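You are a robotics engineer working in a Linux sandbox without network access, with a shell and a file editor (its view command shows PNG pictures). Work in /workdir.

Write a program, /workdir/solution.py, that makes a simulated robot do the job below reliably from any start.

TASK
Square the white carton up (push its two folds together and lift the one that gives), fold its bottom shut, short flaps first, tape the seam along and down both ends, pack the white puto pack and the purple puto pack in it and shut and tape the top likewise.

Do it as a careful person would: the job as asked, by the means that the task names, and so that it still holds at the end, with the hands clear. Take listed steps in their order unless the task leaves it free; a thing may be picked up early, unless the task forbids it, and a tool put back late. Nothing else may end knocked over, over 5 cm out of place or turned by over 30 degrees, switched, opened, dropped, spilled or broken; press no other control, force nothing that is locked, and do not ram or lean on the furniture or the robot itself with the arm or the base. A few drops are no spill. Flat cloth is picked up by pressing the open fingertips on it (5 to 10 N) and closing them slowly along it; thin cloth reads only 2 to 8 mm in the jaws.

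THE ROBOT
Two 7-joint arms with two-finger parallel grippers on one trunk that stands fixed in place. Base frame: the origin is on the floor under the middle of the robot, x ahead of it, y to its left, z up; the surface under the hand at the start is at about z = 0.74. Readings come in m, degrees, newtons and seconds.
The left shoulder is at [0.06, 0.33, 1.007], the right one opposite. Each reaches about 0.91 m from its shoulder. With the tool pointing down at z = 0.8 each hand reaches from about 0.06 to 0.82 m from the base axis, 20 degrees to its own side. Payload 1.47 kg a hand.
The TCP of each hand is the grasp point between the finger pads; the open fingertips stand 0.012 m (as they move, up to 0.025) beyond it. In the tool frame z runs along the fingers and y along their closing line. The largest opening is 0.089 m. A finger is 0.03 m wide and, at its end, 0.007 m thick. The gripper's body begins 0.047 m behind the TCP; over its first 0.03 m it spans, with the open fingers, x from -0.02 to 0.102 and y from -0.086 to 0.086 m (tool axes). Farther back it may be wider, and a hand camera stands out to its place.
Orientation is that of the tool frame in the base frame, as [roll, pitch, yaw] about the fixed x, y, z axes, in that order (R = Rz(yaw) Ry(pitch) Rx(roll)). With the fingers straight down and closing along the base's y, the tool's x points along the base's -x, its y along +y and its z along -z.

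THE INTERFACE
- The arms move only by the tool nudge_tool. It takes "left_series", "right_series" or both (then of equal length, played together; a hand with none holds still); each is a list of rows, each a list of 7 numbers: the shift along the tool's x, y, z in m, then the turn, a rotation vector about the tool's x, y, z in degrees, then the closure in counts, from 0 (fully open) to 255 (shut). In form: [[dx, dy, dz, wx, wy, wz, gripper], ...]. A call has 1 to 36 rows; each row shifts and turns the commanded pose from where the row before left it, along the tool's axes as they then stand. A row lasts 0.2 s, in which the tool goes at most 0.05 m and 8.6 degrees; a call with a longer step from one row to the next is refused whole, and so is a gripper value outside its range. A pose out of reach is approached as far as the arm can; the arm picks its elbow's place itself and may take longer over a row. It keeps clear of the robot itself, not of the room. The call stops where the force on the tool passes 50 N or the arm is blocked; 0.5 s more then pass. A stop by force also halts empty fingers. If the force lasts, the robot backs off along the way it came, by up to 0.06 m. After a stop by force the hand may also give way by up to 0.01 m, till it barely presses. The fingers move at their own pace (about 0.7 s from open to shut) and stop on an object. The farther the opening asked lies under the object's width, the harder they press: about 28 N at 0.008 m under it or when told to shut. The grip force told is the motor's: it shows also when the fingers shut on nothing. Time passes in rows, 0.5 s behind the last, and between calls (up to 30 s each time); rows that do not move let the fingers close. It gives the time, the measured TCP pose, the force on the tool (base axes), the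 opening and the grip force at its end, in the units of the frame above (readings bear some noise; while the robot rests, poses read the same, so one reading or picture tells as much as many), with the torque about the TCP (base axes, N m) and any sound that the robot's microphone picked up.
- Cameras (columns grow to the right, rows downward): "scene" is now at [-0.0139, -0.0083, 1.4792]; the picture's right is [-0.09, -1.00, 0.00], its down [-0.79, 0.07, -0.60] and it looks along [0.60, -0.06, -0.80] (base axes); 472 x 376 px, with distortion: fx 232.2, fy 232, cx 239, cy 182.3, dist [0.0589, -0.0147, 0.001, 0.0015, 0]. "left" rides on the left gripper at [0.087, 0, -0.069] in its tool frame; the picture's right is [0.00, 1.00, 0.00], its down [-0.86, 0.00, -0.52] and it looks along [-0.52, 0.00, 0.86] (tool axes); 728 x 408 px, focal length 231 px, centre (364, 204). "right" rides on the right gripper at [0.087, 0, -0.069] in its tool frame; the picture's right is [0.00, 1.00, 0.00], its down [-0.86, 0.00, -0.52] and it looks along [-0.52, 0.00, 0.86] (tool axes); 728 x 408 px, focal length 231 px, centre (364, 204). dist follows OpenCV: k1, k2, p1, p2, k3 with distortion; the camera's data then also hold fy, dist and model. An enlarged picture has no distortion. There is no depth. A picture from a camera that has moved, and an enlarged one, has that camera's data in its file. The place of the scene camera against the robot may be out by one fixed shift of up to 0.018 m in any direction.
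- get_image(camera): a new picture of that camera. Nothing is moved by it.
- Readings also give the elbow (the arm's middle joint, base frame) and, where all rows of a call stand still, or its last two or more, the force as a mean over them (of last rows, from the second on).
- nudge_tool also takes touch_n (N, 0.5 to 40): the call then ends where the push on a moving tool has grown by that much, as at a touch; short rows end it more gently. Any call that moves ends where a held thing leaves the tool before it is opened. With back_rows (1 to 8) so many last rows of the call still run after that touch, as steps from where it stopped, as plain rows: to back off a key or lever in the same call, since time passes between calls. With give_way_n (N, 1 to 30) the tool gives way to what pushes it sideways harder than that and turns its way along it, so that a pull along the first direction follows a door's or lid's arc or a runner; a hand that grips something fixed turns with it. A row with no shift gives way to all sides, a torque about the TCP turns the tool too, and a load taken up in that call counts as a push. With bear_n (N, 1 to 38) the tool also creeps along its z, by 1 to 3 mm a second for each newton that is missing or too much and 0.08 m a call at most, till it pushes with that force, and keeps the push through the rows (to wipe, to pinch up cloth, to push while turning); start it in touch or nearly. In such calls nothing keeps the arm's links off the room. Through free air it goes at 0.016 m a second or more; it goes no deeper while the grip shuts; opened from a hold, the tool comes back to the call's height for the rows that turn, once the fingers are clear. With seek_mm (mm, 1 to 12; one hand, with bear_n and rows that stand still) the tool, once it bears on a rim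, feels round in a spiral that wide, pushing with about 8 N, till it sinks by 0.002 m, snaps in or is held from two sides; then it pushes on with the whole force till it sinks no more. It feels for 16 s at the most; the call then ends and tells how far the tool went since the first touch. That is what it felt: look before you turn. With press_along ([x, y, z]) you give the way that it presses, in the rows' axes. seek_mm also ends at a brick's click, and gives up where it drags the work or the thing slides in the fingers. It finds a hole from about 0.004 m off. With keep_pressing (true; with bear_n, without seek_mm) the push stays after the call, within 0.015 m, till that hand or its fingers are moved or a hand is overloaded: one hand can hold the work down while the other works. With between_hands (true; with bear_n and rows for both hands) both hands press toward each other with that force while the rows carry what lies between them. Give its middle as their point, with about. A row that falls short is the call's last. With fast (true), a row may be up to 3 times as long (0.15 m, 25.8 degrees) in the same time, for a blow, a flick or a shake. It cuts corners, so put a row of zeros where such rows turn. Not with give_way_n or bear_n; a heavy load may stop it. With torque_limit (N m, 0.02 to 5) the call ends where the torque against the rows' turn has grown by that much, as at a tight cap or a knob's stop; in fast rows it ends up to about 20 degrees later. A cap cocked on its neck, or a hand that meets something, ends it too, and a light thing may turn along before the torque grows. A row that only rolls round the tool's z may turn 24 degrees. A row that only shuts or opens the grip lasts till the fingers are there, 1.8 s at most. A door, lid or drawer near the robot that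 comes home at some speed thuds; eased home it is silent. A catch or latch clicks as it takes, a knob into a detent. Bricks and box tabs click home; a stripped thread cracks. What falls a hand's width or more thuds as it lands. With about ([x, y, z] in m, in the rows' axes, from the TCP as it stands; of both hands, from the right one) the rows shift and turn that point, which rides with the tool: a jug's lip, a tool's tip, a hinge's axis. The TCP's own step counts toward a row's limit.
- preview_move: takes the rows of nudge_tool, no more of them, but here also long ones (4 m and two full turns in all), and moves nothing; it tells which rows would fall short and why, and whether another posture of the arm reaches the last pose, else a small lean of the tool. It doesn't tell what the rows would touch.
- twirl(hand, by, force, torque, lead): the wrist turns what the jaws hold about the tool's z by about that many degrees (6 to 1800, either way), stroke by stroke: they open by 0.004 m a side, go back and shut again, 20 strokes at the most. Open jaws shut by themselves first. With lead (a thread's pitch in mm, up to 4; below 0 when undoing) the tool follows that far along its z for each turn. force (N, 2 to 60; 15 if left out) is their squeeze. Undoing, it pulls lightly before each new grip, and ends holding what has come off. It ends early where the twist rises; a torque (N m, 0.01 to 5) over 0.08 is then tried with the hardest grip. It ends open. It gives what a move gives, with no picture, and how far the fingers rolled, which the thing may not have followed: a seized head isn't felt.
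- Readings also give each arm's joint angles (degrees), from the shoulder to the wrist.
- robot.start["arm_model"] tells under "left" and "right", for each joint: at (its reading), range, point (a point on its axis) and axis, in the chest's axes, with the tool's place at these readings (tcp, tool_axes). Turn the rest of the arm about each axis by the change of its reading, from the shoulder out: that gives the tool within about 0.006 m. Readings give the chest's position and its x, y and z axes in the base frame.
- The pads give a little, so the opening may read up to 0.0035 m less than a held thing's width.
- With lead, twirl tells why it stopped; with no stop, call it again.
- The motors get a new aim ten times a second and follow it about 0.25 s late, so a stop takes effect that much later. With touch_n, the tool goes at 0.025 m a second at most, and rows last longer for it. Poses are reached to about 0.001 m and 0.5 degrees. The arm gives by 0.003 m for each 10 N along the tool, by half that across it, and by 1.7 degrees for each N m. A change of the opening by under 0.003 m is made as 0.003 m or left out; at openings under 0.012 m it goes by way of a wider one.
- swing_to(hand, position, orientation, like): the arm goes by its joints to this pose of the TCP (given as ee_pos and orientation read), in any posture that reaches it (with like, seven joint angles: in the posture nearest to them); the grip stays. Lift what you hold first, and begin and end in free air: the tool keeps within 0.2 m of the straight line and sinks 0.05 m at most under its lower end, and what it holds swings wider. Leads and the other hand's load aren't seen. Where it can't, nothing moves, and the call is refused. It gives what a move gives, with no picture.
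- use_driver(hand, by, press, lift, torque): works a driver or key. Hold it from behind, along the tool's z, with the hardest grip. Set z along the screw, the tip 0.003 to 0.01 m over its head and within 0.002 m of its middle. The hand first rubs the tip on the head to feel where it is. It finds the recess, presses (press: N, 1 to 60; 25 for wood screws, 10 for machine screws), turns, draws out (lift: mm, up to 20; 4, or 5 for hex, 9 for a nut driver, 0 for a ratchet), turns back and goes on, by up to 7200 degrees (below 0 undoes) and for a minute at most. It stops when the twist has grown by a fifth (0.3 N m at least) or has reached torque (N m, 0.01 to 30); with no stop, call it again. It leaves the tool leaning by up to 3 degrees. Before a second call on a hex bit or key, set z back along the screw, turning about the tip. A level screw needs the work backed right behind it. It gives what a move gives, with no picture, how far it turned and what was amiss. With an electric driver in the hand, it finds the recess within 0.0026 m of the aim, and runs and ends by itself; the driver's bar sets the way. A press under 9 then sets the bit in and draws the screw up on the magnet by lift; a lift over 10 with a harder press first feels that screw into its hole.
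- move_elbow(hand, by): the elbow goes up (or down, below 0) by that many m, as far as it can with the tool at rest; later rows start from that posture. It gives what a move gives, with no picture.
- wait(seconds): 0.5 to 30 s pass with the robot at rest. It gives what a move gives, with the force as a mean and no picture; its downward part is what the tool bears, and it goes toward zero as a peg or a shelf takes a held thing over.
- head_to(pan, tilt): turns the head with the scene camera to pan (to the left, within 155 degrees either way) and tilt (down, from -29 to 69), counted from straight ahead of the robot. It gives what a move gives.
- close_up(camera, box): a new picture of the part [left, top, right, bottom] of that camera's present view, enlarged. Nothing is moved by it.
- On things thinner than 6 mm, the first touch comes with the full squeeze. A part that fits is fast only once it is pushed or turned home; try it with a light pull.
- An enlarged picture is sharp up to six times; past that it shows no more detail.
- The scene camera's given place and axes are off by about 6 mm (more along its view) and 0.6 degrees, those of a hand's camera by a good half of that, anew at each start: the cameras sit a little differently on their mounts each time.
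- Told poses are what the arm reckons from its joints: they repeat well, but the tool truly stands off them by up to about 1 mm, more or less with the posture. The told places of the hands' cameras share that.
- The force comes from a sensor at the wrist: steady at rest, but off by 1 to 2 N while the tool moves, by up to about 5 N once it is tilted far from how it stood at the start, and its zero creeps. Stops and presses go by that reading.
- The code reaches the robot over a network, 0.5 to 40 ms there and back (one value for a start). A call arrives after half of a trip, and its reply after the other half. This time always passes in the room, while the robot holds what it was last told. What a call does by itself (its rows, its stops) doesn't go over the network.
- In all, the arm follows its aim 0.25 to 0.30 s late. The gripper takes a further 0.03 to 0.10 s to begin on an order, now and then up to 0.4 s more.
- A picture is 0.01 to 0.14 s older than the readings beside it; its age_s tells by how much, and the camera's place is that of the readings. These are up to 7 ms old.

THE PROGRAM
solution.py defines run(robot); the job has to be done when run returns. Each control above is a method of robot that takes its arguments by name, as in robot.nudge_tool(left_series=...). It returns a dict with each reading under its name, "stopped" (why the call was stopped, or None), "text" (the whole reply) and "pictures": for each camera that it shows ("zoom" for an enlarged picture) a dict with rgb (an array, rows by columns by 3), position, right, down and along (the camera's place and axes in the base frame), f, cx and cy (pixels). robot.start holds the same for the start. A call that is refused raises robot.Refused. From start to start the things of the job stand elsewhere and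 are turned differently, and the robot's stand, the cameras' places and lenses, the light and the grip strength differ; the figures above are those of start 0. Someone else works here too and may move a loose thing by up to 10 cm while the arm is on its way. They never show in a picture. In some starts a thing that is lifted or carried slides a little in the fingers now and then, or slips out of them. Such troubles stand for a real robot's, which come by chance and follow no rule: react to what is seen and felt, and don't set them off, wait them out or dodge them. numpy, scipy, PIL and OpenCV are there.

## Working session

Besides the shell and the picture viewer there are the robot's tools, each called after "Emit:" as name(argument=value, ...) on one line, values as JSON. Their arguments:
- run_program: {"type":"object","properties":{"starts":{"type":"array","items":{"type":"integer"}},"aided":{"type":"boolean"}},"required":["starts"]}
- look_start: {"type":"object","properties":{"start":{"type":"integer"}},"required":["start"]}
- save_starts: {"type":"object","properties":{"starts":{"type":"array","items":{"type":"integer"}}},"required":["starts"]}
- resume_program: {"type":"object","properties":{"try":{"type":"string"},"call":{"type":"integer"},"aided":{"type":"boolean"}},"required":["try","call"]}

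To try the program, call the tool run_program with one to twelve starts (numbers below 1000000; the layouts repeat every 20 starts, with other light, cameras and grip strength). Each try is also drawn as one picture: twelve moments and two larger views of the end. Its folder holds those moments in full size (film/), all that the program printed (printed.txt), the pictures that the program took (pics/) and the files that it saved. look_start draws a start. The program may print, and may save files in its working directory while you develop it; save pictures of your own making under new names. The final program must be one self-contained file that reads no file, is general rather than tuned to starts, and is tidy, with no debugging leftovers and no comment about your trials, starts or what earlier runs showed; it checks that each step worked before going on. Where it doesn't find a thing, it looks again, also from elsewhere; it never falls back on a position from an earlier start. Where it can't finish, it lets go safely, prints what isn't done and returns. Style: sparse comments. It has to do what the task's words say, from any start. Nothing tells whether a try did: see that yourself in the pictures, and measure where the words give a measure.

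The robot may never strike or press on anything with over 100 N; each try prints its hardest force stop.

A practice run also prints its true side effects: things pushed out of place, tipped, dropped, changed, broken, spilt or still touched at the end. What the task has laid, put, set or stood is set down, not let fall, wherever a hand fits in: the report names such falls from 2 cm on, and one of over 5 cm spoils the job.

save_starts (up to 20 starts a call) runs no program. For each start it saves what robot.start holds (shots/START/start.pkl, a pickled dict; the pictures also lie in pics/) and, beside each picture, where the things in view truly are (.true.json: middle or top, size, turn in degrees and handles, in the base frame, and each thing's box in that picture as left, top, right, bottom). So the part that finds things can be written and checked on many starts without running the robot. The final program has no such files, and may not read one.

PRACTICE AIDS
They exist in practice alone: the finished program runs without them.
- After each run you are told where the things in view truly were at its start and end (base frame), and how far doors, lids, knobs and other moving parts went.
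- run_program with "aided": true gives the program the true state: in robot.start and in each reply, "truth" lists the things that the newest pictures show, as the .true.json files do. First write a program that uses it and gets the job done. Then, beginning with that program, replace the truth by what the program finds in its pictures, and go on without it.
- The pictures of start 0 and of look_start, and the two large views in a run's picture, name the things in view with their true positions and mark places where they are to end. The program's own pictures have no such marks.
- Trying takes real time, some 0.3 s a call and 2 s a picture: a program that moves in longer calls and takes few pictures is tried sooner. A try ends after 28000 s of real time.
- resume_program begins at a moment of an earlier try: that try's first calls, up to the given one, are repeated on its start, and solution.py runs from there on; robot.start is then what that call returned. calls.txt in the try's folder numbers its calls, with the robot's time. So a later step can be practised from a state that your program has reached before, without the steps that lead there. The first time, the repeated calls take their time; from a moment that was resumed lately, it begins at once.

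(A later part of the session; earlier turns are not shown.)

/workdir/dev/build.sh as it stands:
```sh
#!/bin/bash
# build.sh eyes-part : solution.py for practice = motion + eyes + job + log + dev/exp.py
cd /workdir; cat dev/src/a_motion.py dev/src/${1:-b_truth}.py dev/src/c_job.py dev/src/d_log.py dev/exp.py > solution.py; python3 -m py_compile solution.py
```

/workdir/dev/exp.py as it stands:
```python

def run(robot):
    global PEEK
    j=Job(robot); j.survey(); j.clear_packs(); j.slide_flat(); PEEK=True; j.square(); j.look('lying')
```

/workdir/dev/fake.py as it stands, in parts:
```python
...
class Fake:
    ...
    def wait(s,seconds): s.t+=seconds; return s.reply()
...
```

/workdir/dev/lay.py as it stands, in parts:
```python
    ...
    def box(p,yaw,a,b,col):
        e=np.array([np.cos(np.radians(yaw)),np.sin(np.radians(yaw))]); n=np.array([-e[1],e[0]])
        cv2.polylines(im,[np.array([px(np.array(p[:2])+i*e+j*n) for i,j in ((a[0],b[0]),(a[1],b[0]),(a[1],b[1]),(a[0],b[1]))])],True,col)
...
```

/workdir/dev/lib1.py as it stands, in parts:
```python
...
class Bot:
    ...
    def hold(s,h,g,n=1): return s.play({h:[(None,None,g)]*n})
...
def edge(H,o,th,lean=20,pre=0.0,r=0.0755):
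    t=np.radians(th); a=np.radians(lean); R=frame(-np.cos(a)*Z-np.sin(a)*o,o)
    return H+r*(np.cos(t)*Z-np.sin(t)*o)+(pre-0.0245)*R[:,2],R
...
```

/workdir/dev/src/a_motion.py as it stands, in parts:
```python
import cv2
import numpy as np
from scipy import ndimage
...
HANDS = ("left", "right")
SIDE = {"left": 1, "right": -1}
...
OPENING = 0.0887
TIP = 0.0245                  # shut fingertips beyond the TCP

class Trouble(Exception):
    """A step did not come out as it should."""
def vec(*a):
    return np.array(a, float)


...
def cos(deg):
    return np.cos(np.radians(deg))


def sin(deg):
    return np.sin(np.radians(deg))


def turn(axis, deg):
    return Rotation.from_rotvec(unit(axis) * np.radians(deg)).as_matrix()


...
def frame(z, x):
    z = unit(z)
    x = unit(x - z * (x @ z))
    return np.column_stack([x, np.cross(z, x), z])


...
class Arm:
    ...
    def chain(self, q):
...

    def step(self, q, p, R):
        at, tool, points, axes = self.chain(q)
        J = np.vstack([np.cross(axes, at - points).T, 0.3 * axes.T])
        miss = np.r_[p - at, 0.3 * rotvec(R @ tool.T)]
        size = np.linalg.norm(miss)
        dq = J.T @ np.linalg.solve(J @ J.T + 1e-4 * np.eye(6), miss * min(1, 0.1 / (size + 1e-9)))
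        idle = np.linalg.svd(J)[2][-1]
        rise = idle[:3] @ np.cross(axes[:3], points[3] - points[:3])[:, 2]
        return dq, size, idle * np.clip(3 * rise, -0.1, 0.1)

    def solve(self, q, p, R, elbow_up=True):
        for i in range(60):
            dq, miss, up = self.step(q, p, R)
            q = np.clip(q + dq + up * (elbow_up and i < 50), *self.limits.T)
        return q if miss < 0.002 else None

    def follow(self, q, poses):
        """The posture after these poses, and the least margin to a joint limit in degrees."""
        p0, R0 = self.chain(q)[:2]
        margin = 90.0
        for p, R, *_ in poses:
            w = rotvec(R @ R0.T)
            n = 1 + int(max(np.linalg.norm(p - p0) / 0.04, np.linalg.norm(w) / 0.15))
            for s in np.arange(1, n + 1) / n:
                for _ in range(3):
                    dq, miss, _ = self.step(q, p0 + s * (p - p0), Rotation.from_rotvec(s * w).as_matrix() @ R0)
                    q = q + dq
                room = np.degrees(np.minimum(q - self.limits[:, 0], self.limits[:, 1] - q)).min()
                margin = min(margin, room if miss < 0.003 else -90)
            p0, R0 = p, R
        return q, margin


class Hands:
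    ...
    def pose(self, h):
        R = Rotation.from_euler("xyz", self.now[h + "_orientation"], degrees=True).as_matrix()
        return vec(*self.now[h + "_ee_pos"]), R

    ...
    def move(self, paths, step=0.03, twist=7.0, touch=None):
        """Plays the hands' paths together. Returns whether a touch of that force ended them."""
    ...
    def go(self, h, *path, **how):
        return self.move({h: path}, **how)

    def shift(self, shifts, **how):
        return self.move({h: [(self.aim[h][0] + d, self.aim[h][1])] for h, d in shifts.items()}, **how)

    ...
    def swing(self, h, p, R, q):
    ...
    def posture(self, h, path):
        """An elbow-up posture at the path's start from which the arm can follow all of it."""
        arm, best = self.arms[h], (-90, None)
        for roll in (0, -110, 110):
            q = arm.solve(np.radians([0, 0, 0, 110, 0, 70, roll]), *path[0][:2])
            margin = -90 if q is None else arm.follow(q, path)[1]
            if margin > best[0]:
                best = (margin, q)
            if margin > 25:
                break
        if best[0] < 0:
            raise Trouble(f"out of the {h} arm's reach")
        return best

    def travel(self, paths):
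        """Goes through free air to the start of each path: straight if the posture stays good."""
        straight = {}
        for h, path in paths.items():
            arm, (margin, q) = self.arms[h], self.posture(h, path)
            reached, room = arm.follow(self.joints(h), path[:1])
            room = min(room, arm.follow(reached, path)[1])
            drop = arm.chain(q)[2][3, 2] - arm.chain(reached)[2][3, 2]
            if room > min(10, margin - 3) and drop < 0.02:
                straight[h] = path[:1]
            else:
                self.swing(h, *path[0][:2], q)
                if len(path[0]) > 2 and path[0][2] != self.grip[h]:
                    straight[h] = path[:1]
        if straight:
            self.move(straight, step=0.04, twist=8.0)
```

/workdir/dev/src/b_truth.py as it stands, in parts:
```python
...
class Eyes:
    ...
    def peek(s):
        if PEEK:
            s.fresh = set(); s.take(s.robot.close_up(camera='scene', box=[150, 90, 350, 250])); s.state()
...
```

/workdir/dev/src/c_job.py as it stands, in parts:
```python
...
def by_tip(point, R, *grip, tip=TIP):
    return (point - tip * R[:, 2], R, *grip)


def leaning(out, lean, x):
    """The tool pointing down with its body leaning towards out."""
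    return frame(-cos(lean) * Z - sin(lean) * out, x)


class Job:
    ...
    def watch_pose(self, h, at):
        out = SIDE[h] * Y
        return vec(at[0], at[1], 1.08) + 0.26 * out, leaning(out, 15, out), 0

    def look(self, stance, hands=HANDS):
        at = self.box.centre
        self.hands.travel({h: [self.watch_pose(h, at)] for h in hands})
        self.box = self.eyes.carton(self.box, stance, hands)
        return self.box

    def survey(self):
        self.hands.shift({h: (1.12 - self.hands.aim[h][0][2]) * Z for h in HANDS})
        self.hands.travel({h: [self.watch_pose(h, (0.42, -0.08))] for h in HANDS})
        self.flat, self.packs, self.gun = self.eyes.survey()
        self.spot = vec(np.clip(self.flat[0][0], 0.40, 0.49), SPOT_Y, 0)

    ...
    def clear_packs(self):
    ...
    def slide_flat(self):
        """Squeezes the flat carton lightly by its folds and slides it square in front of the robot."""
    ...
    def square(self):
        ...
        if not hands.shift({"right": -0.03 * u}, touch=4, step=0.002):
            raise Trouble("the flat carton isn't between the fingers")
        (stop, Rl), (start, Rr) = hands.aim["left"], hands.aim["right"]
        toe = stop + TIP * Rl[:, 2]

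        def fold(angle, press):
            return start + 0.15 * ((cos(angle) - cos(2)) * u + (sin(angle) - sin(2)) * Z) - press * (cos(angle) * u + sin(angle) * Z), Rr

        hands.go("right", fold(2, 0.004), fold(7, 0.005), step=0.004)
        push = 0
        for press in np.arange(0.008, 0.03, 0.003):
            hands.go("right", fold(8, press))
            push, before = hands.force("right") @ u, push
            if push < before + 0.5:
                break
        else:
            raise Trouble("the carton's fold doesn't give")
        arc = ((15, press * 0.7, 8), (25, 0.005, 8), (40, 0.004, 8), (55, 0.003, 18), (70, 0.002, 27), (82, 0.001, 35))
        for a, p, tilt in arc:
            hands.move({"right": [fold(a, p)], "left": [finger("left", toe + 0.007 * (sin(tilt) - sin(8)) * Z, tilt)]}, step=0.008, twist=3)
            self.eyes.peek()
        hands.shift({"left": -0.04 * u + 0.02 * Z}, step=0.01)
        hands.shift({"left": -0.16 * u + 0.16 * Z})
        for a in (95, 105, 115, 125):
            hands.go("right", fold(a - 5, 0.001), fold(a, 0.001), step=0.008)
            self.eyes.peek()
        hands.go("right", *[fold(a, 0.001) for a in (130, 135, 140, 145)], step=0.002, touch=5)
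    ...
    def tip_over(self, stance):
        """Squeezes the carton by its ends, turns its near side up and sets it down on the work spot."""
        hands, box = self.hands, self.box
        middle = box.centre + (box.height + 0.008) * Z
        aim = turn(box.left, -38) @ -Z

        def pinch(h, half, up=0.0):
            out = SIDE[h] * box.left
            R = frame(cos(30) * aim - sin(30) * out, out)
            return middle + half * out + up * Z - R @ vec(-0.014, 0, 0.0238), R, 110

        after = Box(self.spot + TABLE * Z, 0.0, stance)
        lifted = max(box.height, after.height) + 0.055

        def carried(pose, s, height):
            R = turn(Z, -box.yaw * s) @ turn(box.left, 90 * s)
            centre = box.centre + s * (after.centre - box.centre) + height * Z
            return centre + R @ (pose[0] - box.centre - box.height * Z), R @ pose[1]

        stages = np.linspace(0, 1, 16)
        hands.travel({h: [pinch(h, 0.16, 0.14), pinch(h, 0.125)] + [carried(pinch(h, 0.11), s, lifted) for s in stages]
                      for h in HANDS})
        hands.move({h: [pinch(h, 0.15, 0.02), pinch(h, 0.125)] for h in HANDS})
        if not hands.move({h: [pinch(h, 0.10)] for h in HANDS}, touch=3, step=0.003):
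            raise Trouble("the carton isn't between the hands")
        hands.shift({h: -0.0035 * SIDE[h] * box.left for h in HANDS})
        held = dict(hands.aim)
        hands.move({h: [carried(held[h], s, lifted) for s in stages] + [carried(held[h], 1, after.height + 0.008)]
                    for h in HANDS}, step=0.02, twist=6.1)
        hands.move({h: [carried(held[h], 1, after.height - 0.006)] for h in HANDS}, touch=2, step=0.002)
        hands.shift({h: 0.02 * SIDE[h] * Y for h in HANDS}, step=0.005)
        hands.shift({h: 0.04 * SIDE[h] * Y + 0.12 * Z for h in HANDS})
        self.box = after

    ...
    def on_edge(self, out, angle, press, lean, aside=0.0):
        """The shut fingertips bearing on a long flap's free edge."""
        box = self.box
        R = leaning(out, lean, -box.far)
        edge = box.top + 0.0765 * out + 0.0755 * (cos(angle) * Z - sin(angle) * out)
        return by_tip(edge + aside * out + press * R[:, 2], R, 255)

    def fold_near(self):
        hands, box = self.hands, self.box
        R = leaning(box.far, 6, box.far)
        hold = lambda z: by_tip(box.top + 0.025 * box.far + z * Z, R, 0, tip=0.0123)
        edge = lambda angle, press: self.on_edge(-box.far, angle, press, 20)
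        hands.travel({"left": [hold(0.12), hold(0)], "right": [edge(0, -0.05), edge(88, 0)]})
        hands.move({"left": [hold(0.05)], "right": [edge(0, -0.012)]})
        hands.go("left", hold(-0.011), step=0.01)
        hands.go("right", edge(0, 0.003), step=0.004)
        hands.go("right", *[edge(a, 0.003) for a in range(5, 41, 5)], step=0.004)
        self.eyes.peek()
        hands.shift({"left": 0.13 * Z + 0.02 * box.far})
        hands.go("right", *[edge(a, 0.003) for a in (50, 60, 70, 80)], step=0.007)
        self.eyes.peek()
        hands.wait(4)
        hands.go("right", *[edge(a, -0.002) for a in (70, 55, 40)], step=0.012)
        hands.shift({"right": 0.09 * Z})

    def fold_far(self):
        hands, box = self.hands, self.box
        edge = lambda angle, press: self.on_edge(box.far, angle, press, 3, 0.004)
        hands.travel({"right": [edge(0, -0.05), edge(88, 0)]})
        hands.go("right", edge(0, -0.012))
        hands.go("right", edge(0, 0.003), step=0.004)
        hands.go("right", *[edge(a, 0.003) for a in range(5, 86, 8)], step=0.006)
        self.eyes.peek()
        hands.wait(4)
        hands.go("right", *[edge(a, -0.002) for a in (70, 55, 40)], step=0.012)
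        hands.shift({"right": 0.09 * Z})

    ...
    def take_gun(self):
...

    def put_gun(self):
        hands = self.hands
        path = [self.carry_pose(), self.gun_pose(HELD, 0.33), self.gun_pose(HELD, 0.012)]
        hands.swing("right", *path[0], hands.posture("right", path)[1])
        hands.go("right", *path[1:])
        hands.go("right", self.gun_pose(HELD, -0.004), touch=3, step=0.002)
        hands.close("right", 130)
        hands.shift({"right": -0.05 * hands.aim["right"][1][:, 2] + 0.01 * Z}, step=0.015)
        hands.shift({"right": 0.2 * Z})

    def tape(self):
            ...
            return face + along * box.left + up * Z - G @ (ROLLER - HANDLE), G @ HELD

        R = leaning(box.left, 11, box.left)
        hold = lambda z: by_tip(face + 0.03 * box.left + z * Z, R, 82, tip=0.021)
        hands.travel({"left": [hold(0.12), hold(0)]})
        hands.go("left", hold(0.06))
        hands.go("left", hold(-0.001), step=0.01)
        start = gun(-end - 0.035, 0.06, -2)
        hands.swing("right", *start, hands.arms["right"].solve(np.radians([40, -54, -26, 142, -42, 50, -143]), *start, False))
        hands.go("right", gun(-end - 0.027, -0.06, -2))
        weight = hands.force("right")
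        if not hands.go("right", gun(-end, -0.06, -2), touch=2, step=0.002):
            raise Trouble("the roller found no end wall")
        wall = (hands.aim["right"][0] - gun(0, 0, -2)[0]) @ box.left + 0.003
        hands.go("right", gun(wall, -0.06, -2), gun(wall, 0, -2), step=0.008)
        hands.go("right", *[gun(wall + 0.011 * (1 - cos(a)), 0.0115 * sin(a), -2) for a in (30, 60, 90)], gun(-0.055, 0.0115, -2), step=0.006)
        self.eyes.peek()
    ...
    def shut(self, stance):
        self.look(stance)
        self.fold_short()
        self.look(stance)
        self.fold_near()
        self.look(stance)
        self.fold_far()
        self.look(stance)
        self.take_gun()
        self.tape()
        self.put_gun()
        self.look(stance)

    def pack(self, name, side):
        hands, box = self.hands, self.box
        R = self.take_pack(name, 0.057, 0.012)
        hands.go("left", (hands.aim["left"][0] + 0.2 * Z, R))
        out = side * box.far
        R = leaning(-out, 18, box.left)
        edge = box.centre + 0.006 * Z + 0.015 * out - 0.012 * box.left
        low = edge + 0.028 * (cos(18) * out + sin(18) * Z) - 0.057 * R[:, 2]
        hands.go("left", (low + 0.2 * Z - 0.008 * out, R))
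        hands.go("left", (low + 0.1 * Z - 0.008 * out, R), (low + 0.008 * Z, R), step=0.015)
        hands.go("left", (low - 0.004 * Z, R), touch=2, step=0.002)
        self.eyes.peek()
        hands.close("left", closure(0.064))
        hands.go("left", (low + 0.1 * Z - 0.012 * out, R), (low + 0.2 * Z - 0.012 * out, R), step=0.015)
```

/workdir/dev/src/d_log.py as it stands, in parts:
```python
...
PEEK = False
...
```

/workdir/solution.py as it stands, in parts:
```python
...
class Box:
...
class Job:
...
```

View /workdir/dev/m.png

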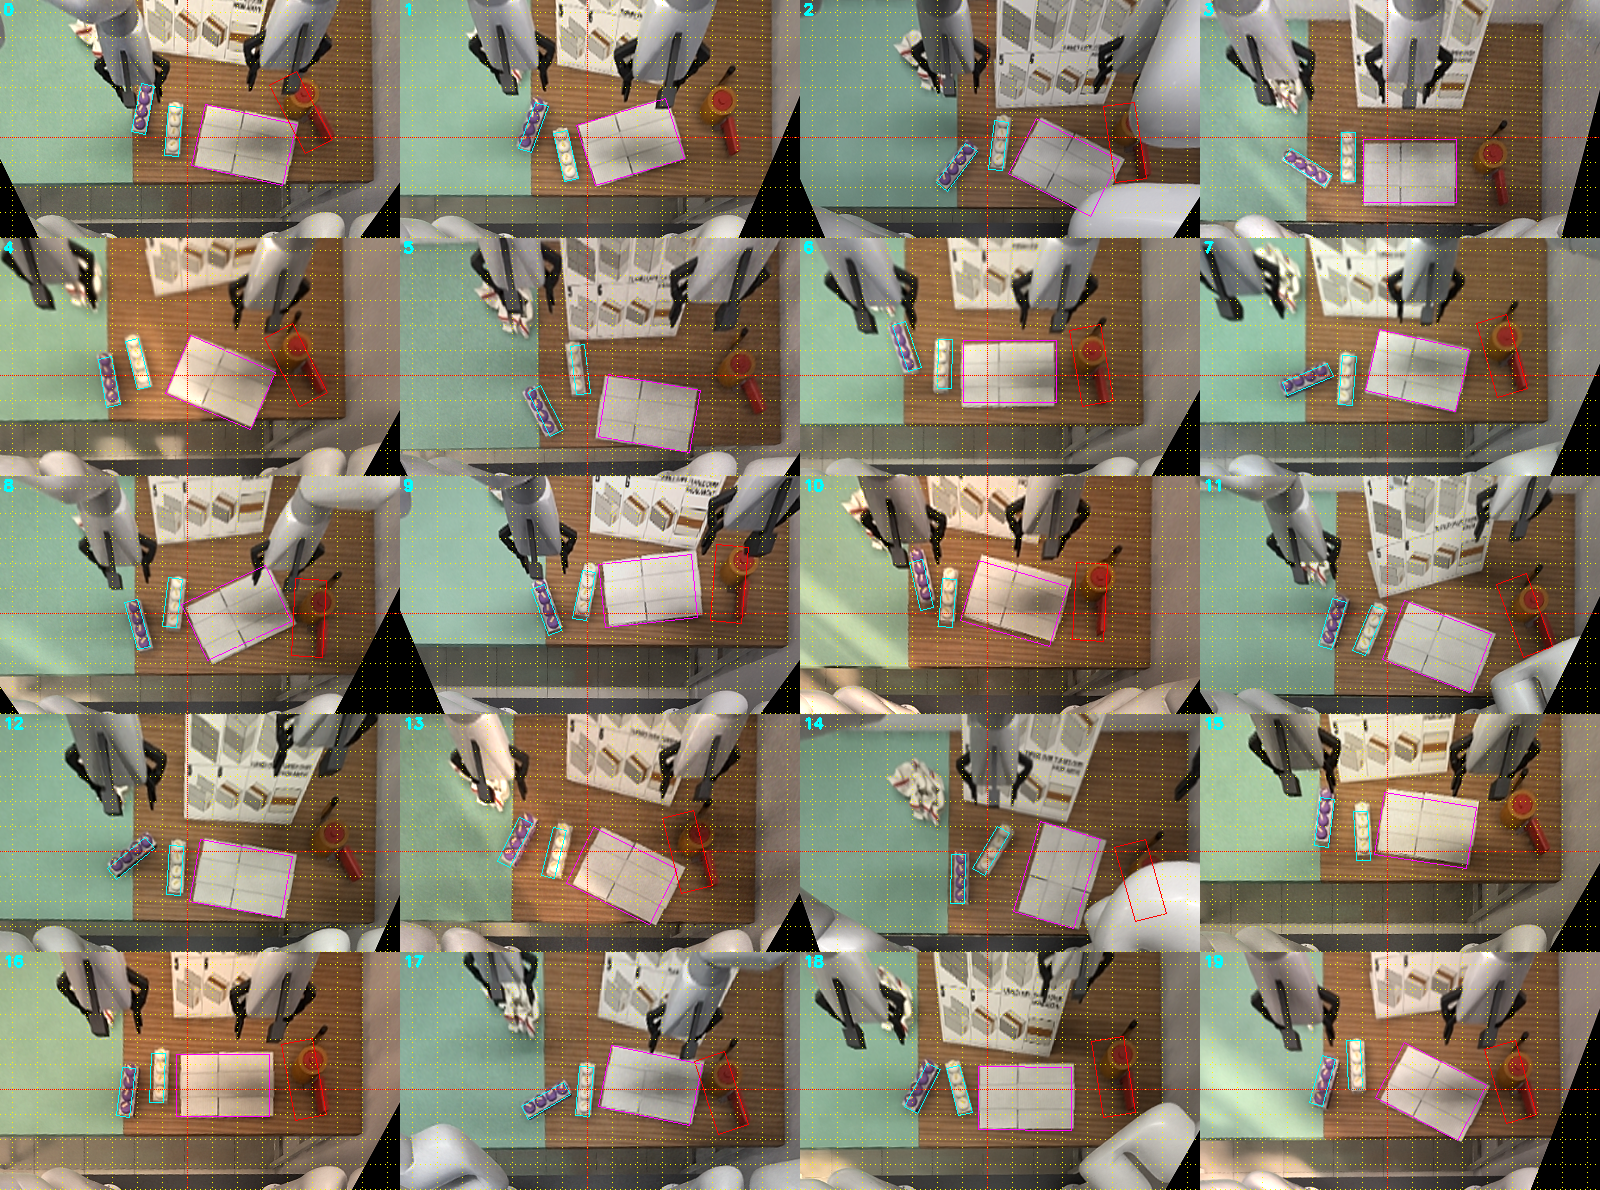

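```bash
cd /workdir; python3 - <<'E'
import re
p='dev/src/a_motion.py'; s=open(p).read()
s=s.replace('''    def step(self, q, p, R):
''','''    def step(self, q, p, R, elbow=Z):
''').replace('''points[3] - points[:3])[:, 2]
''','''points[3] - points[:3]) @ elbow
''').replace('''    def solve(self, q, p, R, elbow_up=True):
        for i in range(60):
            dq, miss, up = self.step(q, p, R)
            q = np.clip(q + dq + up * (elbow_up and i < 50), *self.limits.T)
        return q if miss < 0.002 else None
''','''    def solve(self, q, p, R, elbow):
        """A posture near q for the pose, with the elbow drawn that way."""
        for i in range(50):
            dq, miss, drift = self.step(q, p, R, elbow)
            q = np.clip(q + dq + drift * (i < 42), *self.limits.T)
        return q if miss < 0.002 else None

    def room(self, q):
        """Degrees to the nearest joint limit; less with a straight wrist or the elbow far out."""
        limit = np.degrees(np.minimum(q - self.limits[:, 0], self.limits[:, 1] - q)).min()
        return min(limit, 8 + abs(np.degrees(q[5])), 500 * (self.chain(q)[2][3, 1] - ELBOW_BOUND))
''').replace('''"""The posture after these poses, and the least margin to a joint limit in degrees."""''','''"""The posture after these poses, and the least room on the way."""''').replace('''                room = np.degrees(np.minimum(q - self.limits[:, 0], self.limits[:, 1] - q)).min()
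                margin = min(margin, room if miss < 0.003 else -90)
''','''                margin = min(margin, self.room(q) if miss < 0.003 else -90)
            if margin < 0:
                break
''').replace('''        """An elbow-up posture at the path's start from which the arm can follow all of it."""
        arm, best = self.arms[h], (-90, None)
        for roll in (0, -110, 110):
            q = arm.solve(np.radians([0, 0, 0, 110, 0, 70, roll]), *path[0][:2])
            margin = -90 if q is None else arm.follow(q, path)[1]
            if margin > best[0]:
                best = (margin, q)
            if margin > 25:
                break
        if best[0] < 0:
            raise Trouble(f"out of the {h} arm's reach")
        return best
''','''        """A posture at the path's start, elbow high, from which the arm can follow all of it."""
        arm, best = self.arms[h], (0, None)
        for aside, roll in itertools.product((0, 20, -20, 40, -40), (0, -110, 110)):
            q = arm.solve(np.radians([0, 0, 0, 110, 0, 70, roll]), *path[0][:2], cos(aside) * Z + sin(aside) * Y)
            margin = -90 if q is None else arm.follow(q, path)[1]
            if margin > best[0] + 2:
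                best = (margin, q)
            if best[0] > 18:
                break
        if best[1] is None:
            raise Trouble(f"out of the {h} arm's reach")
        return best
''').replace('import cv2\n','import itertools\n\nimport cv2\n').replace('''TIP = 0.0245 ''','''ELBOW_BOUND = -0.54           # the right elbow stays left of this, off the wall
TIP = 0.0245 ''').replace('if room > min(10, margin - 3) and drop < 0.02','if room > min(15, margin - 3) and drop < 0.02')
open(p,'w').write(s)
p='dev/src/c_job.py'; s=open(p).read()
s=s.replace("np.clip(self.flat[0][0], 0.40, 0.49)","np.clip(self.flat[0][0] - 0.04, 0.40, 0.48)")
a=s.index('        hands.go("right", fold(2, 0.004), fold(7, 0.005), step=0.004)'); b=s.index('        for a, p, tilt in arc:')
s=s[:a]+'''        hands.go("right", fold(2, 0.004), fold(7, 0.006), fold(8, 0.011), step=0.003)
        self.eyes.peek()
        arc = ((15, 0.010, 8), (25, 0.007, 8), (40, 0.004, 8), (55, 0.003, 18), (70, 0.002, 27), (82, 0.001, 35))
'''+s[b:]
s=s.replace("*start, False))","*start, 0 * Z))")
a=s.index('        hands.travel({"left": [hold(0.12), hold(0)], "right": [edge(0, -0.05)'); b=s.index('    def fold_far')
s=s[:a]+'''        hands.travel({"right": [hold(0.12), hold(0)], "left": [edge(0, -0.05), edge(88, 0)]})
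        hands.move({"right": [hold(0.05)], "left": [edge(0, -0.012)]})
        hands.go("right", hold(-0.011), step=0.01)
        hands.go("left", edge(0, 0.003), step=0.004)
        hands.go("left", *[edge(a, 0.003) for a in range(5, 36, 5)], step=0.004)
        self.eyes.peek()
        hands.go("right", hold(0.1), (hold(0.13)[0] - 0.24 * box.left, R))
        hands.go("left", *[edge(a, 0.003) for a in (42, 50, 60, 70, 80)], step=0.007)
        self.eyes.peek()
        hands.wait(4)
        hands.go("left", *[edge(a, -0.002) for a in (70, 55, 40)], step=0.012)
        hands.shift({"left": 0.09 * Z})

'''+s[b:]
open(p,'w').write(s)
E
dev/build.sh; (python3 dev/fake.py 6 14 13 9 2 | cut -c1-500) & (python3 dev/fake.py 0 3 11 18 17 | cut -c1-500); wait
```

```text
0 525s 20 swings  [('clr', 0.005, 'el-mast', 'left', 'tip_over:453'), ('arms', -0.015, 'hand', 'fore', 'fold_near:497'), ('lim', 1.855, 'left', 7, 'pack:611')]
3 522s 22 swings  [('arms', -0.016, 'hand', 'fore', 'fold_near:497'), ('clr', 0.013, 'el-mast', 'right', 'take_gun:536'), ('clr', 0.013, 'el-mast', 'right', 'tape:559'), ('lim', 0.0, 'left', 7, 'pack:608')]
11 529s 22 swings  [('clr', 0.011, 'el-mast', 'right', 'slide_flat:374'), ('arms', -0.016, 'hand', 'fore', 'fold_near:497'), ('lim', 0.0, 'left', 7, 'pack:608')]
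18 298s 12 swings out of the left arm's reach | 298 look:319 l[0.4238 0.15 1.08 ] F[0 0 0] q[15 -19 3 120 16 75 104] r[0.4238 -0.37 1.08 ] F[0 0 0] q[-51 -22 28 117 24 89 63]   [('clr', 0.006, 'el-mast', 'left', 'tip_over:453'), ('arms', -0.015, 'hand', 'fore', 'fold_near:497')]
17 526s 21 swings  [('clr', -0.007, 'el-mast', 'left', 'look:319'), ('arms', -0.002, 'hand', 'fore', 'fold_near:497'), ('clr', -0.001, 'el-mast', 'left', 'pack:612')]
6 515s 21 swings  [('clr', -0.007, 'el-mast', 'left', 'look:319'), ('arms', -0.002, 'hand', 'fore', 'fold_near:497'), ('clr', -0.001, 'el-mast', 'left', 'pack:612')]
14 542s 23 swings  [('arms', -0.016, 'hand', 'fore', 'fold_near:497'), ('clr', -0.015, 'el-mast', 'right', 'take_gun:536'), ('clr', -0.015, 'el-mast', 'right', 'tape:559'), ('lim', 0.0, 'left', 7, 'pack:608')]
13 528s 23 swings  [('clr', 0.002, 'el-mast', 'right', 'slide_flat:374'), ('arms', -0.015, 'hand', 'fore', 'fold_near:497'), ('lim', 0.0, 'left', 7, 'pack:608')]
9 522s 19 swings  [('clr', -0.005, 'el-mast', 'left', 'look:319'), ('arms', -0.001, 'hand', 'fore', 'fold_near:497'), ('clr', 0.003, 'el-mast', 'left', 'pack:612')]
2 524s 19 swings  [('lim', 7.568, 'right', 4, 'slide_flat:380'), ('arms', -0.016, 'hand', 'fore', 'fold_near:497'), ('lim', 0.0, 'left', 7, 'pack:608')]
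```

```bash
cd /workdir; python3 - <<'E'
p='dev/src/a_motion.py'; s=open(p).read()
s=s.replace('''        """Degrees to the nearest joint limit; less with a straight wrist or the elbow far out."""''','''        """Degrees to the nearest joint limit; less with a straight wrist or the elbow near wall or mast."""''')
s=s.replace('''        return min(limit, 8 + abs(np.degrees(q[5])), 500 * (self.chain(q)[2][3, 1] - ELBOW_BOUND))
''','''        x, y, _ = self.chain(q)[2][3]
        return min(limit, 8 + abs(np.degrees(q[5])), 500 * (y - ELBOW_BOUND), 500 * (np.hypot(x + 0.08, y) - 0.1))
''')
open(p,'w').write(s)
E
dev/build.sh; cat > /tmp/t1.py <<'E'
import sys; sys.path.insert(0,'/workdir/dev'); sys.path.insert(0,'/workdir')
from fake import *
from solution import *
r=Fake(14); j=Job(r); H=j.hands
for lean,a0 in eval(sys.argv[1]):
 o=f'{lean} {a0}:'
 for wx in (.38,.40,.425,.45,.48):
  o+=' |'
  for y0,st,st2 in ((0.035,'lying','inverted'),(-.11,'inverted','lying'),(-.11,'lying','upright')):
   box=Box((wx,y0),0,st); after=Box((wx,-.11),0,st2)
   middle = box.centre + (box.height + 0.008) * Z
   aim = turn(box.left, a0) @ -Z
   def pinch(h, half, up=0.0):
            out = SIDE[h] * box.left
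            R = frame(cos(lean) * aim - sin(lean) * out, out)
            return middle + half * out + up * Z - R @ vec(-0.014, 0, 0.0238), R, 110
   lifted = max(box.height, after.height) + 0.055
   def carried(pose, s, height):
            R = turn(Z, -box.yaw * s) @ turn(box.left, 90 * s)
            centre = box.centre + s * (after.centre - box.centre) + height * Z
            return centre + R @ (pose[0] - box.centre - box.height * Z), R @ pose[1]
   ms=[]
   for h in HANDS:
     path=[pinch(h, 0.17, 0.08), pinch(h, 0.125)] + [carried(pinch(h, 0.11), s, lifted) for s in np.linspace(0,1,4)]+[carried(pinch(h,.11),1,after.height)]
     try: ms.append(H.posture(h,path)[0])
     except Trouble: ms.append(-1)
   o+=f' {ms[0]:.0f},{ms[1]:.0f}'
 print(o,flush=True)
E
python3 /tmp/t1.py "[(30,-38),(30,-32),(35,-38)]" & python3 /tmp/t1.py "[(35,-33),(40,-38),(40,-33)]"; wait
```

```text
30 -38: | 5,10 18,5 15,5 | 9,14 22,9 18,10 | 15,19 25,14 23,15 | 20,23 29,20 29,20 | 24,21 30,25 28,26
35 -33: | 8,11 17,9 19,9 | 12,15 20,13 21,13 | 18,20 22,18 19,18 | 23,24 20,23 29,23 | 28,26 30,29 32,28
40 -38: | 8,11 18,9 21,8 | 12,15 21,13 22,13 | 17,20 19,18 24,18 | 22,24 21,23 25,22 | 28,30 23,28 26,28
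30 -32: | 7,12 21,8 19,7 | 11,16 12,12 23,12 | 17,20 28,17 26,17 | 22,22 32,22 31,22 | 27,19 30,27 31,28
40 -33: | 10,12 19,11 21,11 | 14,16 22,15 22,15 | 19,21 20,20 24,19 | 24,25 22,25 25,24 | 30,31 24,30 25,30
35 -38: | 6,10 17,7 17,6 | 10,15 21,11 20,11 | 16,18 19,16 24,16 | 21,21 21,21 28,21 | 27,23 30,27 31,27
```

```bash
cd /workdir; python3 - <<'E'
p='dev/src/c_job.py'; s=open(p).read()
a=s.index('        R = leaning(box.far, 6, box.far)'); b=s.index('    def fold_far')
s=s[:a]+'''        R = leaning(box.far, 5, box.far)
        hold = lambda z, aside=0.0: by_tip(box.top + 0.025 * box.far + aside * box.left + z * Z, R, 0, tip=0.0123)
        edge = lambda angle, press: self.on_edge(-box.far, angle, press, 20)
        hands.travel({"left": [hold(0.12, 0.2), hold(0.055), hold(0)], "right": [edge(0, -0.05), edge(88, 0)]})
        hands.move({"left": [hold(0.055, 0.08), hold(0.05)], "right": [edge(0, -0.03), edge(0, -0.012)]})
        hands.go("left", hold(-0.011), step=0.01)
        hands.go("right", edge(0, 0.003), step=0.004)
        hands.go("right", *[edge(a, 0.003) for a in range(5, 36, 5)], step=0.004)
        self.eyes.peek()
        hands.go("left", hold(0.055), hold(0.06, 0.1), hold(0.12, 0.24))
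        hands.go("right", *[edge(a, 0.003) for a in (42, 50, 60, 70, 80)], step=0.007)
        self.eyes.peek()
        hands.wait(4)
        hands.go("right", *[edge(a, -0.002) for a in (70, 55, 40)], step=0.012)
        hands.shift({"right": 0.09 * Z})

'''+s[b:]
s=s.replace("aim = turn(box.left, -38) @ -Z","aim = turn(box.left, -35) @ -Z").replace("frame(cos(30) * aim - sin(30) * out, out)","frame(cos(32) * aim - sin(32) * out, out)")
s=s.replace('''        hands.travel({h: [pinch(h, 0.16, 0.14), pinch(h, 0.125)] + [carried(pinch(h, 0.11), s, lifted) for s in stages]
                      for h in HANDS})
        hands.move({h: [pinch(h, 0.15, 0.02), pinch(h, 0.125)] for h in HANDS})
''','''        hands.travel({h: [self.watch_pose(h, box.centre), pinch(h, 0.17, 0.05), pinch(h, 0.125)]
                      + [carried(pinch(h, 0.11), s, lifted) for s in stages[::3]] for h in HANDS})
        hands.move({h: [pinch(h, 0.17, 0.05), pinch(h, 0.13)] for h in HANDS})
''')
s=s.replace("R = leaning(-out, 18, box.left)\n        edge = box.centre + 0.006 * Z + 0.015 * out - 0.012 * box.left","R = leaning(-out, 18, -box.left)\n        edge = box.centre + 0.006 * Z + 0.015 * out + 0.012 * box.left")
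open(p,'w').write(s)
p='dev/src/a_motion.py'; s=open(p).read()
s=s.replace('''            if room > min(15, margin - 3) and drop < 0.02:
                straight[h] = path[:1]
            else:
                self.swing(h, *path[0][:2], q)
                if len(path[0]) > 2 and path[0][2] != self.grip[h]:
                    straight[h] = path[:1]
''','''            if room < min(15, margin - 3) or drop > 0.02:
                self.swing(h, *path[0][:2], q)
            p, R, *grip = path[0]
            if not (np.allclose(p, self.aim[h][0]) and np.allclose(R, self.aim[h][1]) and grip in ([], [self.grip[h]])):
                straight[h] = path[:1]
''')
open(p,'w').write(s)
E
dev/build.sh; (python3 dev/fake.py 6 14 13 9 2 | cut -c1-500) & (python3 dev/fake.py 0 3 11 18 17 | cut -c1-500); wait
```

```text
0 297s 11 swings out of the left arm's reach | 297 look:319 l[0.429 0.15 1.08 ] F[0 0 0] q[-36 -26 43 117 33 83 90] r[0.429 -0.37 1.08 ] F[0 0 0] q[-32 -19 13 117 19 87 69]   [('arms', 0.0, 'hand', 'fing', 'fold_near:497')]
3 510s 20 swings  [('arms', 0.0, 'hand', 'fing', 'fold_near:497'), ('clr', 0.013, 'el-mast', 'right', 'take_gun:536'), ('clr', 0.013, 'el-mast', 'right', 'tape:559')]
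11 524s 22 swings  [('clr', 0.011, 'el-mast', 'right', 'slide_flat:374'), ('arms', 0.0, 'hand', 'fing', 'fold_near:497')]
18 292s 11 swings out of the left arm's reach | 292 look:319 l[0.4238 0.15 1.08 ] F[0 0 0] q[-35 -27 42 118 33 83 89] r[0.4238 -0.37 1.08 ] F[0 0 0] q[-48 -22 26 118 23 89 64]   [('arms', 0.0, 'hand', 'fing', 'fold_near:497')]
17 335s 14 swings the left arm fell short of its aim | 335 pack:607 l[0.5202 -0.0648 1.0089] F[0 0 0]   [('clr', -0.022, 'el-mast', 'left', 'tip_over:455'), ('arms', 0.0, 'hand', 'fing', 'fold_near:497'), ('lim', 0.0, 'left', 1, 'pack:607')]
6 318s 12 swings the left arm fell short of its aim | 318 pack:607 l[0.5205 -0.0646 1.0089] F[0 0 0]   [('lim', 7.998, 'left', 1, 'tip_over:457'), ('arms', 0.0, 'hand', 'fing', 'fold_near:497'), ('lim', 0.0, 'left', 1, 'pack:607')]
14 539s 23 swings  [('lim', 6.817, 'right', 4, 'tip_over:453'), ('arms', 0.0, 'hand', 'fing', 'fold_near:497'), ('clr', -0.015, 'el-mast', 'right', 'take_gun:536'), ('clr', -0.015, 'el-mast', 'right', 'tape:559')]
13 511s 20 swings  [('lim', 7.271, 'right', 4, 'slide_flat:376'), ('arms', 0.0, 'hand', 'fing', 'fold_near:497')]
9 528s 22 swings  [('clr', -0.007, 'el-mast', 'left', 'tip_over:453'), ('arms', 0.0, 'hand', 'fing', 'fold_near:497')]
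2 515s 18 swings  [('lim', 7.568, 'right', 4, 'slide_flat:380'), ('arms', 0.0, 'hand', 'fing', 'fold_near:497')]
```

```bash
cd /workdir; sed -i 's/path=\[pinch(h, 0.17, 0.08), pinch(h, 0.125)\]/path=[j.watch_pose(h,box.centre),pinch(h, 0.16, 0.04), pinch(h, 0.125)]/; s/(.38,.40,.425,.45,.48)/(.39,.41,.43,.45,.48)/' /tmp/t1.py
python3 /tmp/t1.py "[(30,-26),(36,-30),(36,-34)]" & python3 /tmp/t1.py "[(40,-30),(40,-35),(45,-35)]"; wait
```

```text
40 -30: | 13,15 22,14 23,13 | 17,19 25,18 20,17 | 21,23 28,22 23,21 | 25,27 30,25 25,25 | 31,33 25,31 26,31
30 -26: | 14,17 24,14 -1,14 | 18,21 27,18 10,16 | 20,24 26,20 11,20 | 24,20 14,24 14,24 | 29,22 16,30 15,30
40 -35: | 11,13 20,11 21,11 | 16,17 24,15 25,15 | 20,20 27,19 26,19 | 24,25 30,23 13,23 | 29,30 25,29 22,29
36 -30: | 11,15 22,12 23,11 | 16,19 25,16 -1,16 | 20,23 29,20 -1,20 | 24,24 24,24 19,24 | 30,28 19,30 20,30
45 -35: | 13,14 20,14 21,13 | 17,19 23,18 24,17 | 21,23 24,22 28,21 | 25,27 27,25 32,25 | 31,32 31,31 33,31
36 -34: | 10,14 21,10 22,10 | 15,18 24,14 3,14 | 19,22 28,18 -1,18 | 23,19 24,22 9,22 | 29,24 18,28 13,28
```

```bash
cd /workdir; python3 - <<'E'
p='dev/src/c_job.py'; s=open(p).read()
s=s.replace("aim = turn(box.left, -35) @ -Z","aim = turn(box.left, -33) @ -Z").replace("frame(cos(32) * aim - sin(32) * out, out)","frame(cos(42) * aim - sin(42) * out, out)")
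s=s.replace("middle = box.centre + (box.height + 0.008) * Z\n","middle = box.centre + (box.height + 0.008) * Z - (0.015 if stance == \"upright\" else 0) * box.far\n")
s=s.replace("pinch(h, 0.17, 0.05)","pinch(h, 0.16, 0.04)")
s=s.replace('''        hands.shift({h: 0.02 * SIDE[h] * Y for h in HANDS}, step=0.005)
        hands.shift({h: 0.04 * SIDE[h] * Y + 0.12 * Z for h in HANDS})
''','''        hands.shift({h: 0.012 * SIDE[h] * Y for h in HANDS}, step=0.004)
        hands.shift({h: 0.04 * SIDE[h] * Y + 0.14 * Z for h in HANDS})
''')
s=s.replace('''        hands.go("left", (low + 0.2 * Z - 0.008 * out, R))
''','''        hands.travel({"left": [(low + 0.2 * Z - 0.008 * out, R), (low, R)]})
''')
s=s.replace('''    def put_gun(self):
        hands = self.hands
''','''    def put_gun(self, place):
        hands, self.gun = self.hands, place
''').replace('''        self.take_gun()
        self.tape()
        self.put_gun()
''','''        self.take_gun()
        if stance == "inverted":
            self.gun_home = centre, yaw = self.gun
            place = centre - np.clip(centre[1] + 0.47, 0, 0.07) * Y, yaw
        else:
            place = self.gun_home
        self.tape()
        self.put_gun(place)
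''')
open(p,'w').write(s)
E
cat > dev/exp.py <<'E'


def run(robot):
    global PEEK
    j=Job(robot); j.survey(); j.clear_packs(); j.slide_flat(); PEEK=True; j.square(); PEEK=False; j.look('lying'); j.tip_over('inverted'); j.look('inverted')
E
dev/build.sh; (python3 dev/fake.py 6 14 13 9 2 | cut -c1-500) & (python3 dev/fake.py 0 3 11 18 17 | cut -c1-500); wait; grep -n . runs/036_start6/calls.txt | tail -22 | cut -c1-120
```

```text
6 499s 18 swings  [('arms', 0.0, 'hand', 'fing', 'fold_near:497')]
14 531s 22 swings  [('arms', 0.0, 'hand', 'fing', 'fold_near:497'), ('clr', -0.015, 'el-mast', 'right', 'take_gun:536'), ('clr', -0.015, 'el-mast', 'right', 'tape:559')]
13 505s 19 swings  [('lim', 7.271, 'right', 4, 'slide_flat:376'), ('arms', 0.0, 'hand', 'fing', 'fold_near:497'), ('clr', 0.009, 'hand-wall', 'right', 'put_gun:546')]
9 505s 16 swings  [('arms', 0.0, 'hand', 'fing', 'fold_near:497')]
2 512s 18 swings  [('lim', 7.568, 'right', 4, 'slide_flat:380'), ('arms', 0.0, 'hand', 'fing', 'fold_near:497')]
0 511s 18 swings  [('arms', 0.0, 'hand', 'fing', 'fold_near:497'), ('clr', 0.003, 'hand-wall', 'right', 'put_gun:545')]
3 504s 19 swings  [('arms', 0.0, 'hand', 'fing', 'fold_near:497'), ('clr', 0.013, 'el-mast', 'right', 'take_gun:536'), ('clr', 0.013, 'el-mast', 'right', 'tape:559')]
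11 522s 22 swings  [('clr', 0.011, 'el-mast', 'right', 'slide_flat:374'), ('arms', 0.0, 'hand', 'fing', 'fold_near:497')]
18 507s 19 swings  [('arms', 0.0, 'hand', 'fing', 'fold_near:497')]
17 509s 18 swings  [('arms', 0.0, 'hand', 'fing', 'fold_near:497')]
26:26 40.5 s nudge_tool
27:27 43.7 s nudge_tool
28:28 45.6 s nudge_tool
29:29 46.8 s nudge_tool
30:30 49.2 s nudge_tool
31:31 52.3 s nudge_tool
32:32 53.9 s nudge_tool
33:33 57.0 s nudge_tool
34:34 58.3 s nudge_tool
35:35 59.9 s nudge_tool
36:36 61.5 s nudge_tool
37:37 62.9 s nudge_tool
38:38 65.6 s nudge_tool
39:39 67.1 s nudge_tool
40:40 67.9 s nudge_tool
41:41 68.6 s nudge_tool
42:42 69.4 s nudge_tool
43:43 70.1 s nudge_tool
44:44 70.9 s nudge_tool
45:45 71.6 s nudge_tool
46:46 72.4 s nudge_tool
47:47 73.1 s nudge_tool
```

```bash
cd /workdir; sed -i 's/place = centre - np.clip(centre\[1\] + 0.47, 0, 0.07) \* Y, yaw/place = centre - np.clip(centre[1] + 0.47, 0, 0.07) * Y, 0.0/' dev/src/c_job.py; dev/build.sh
```

```text
(no output)
```

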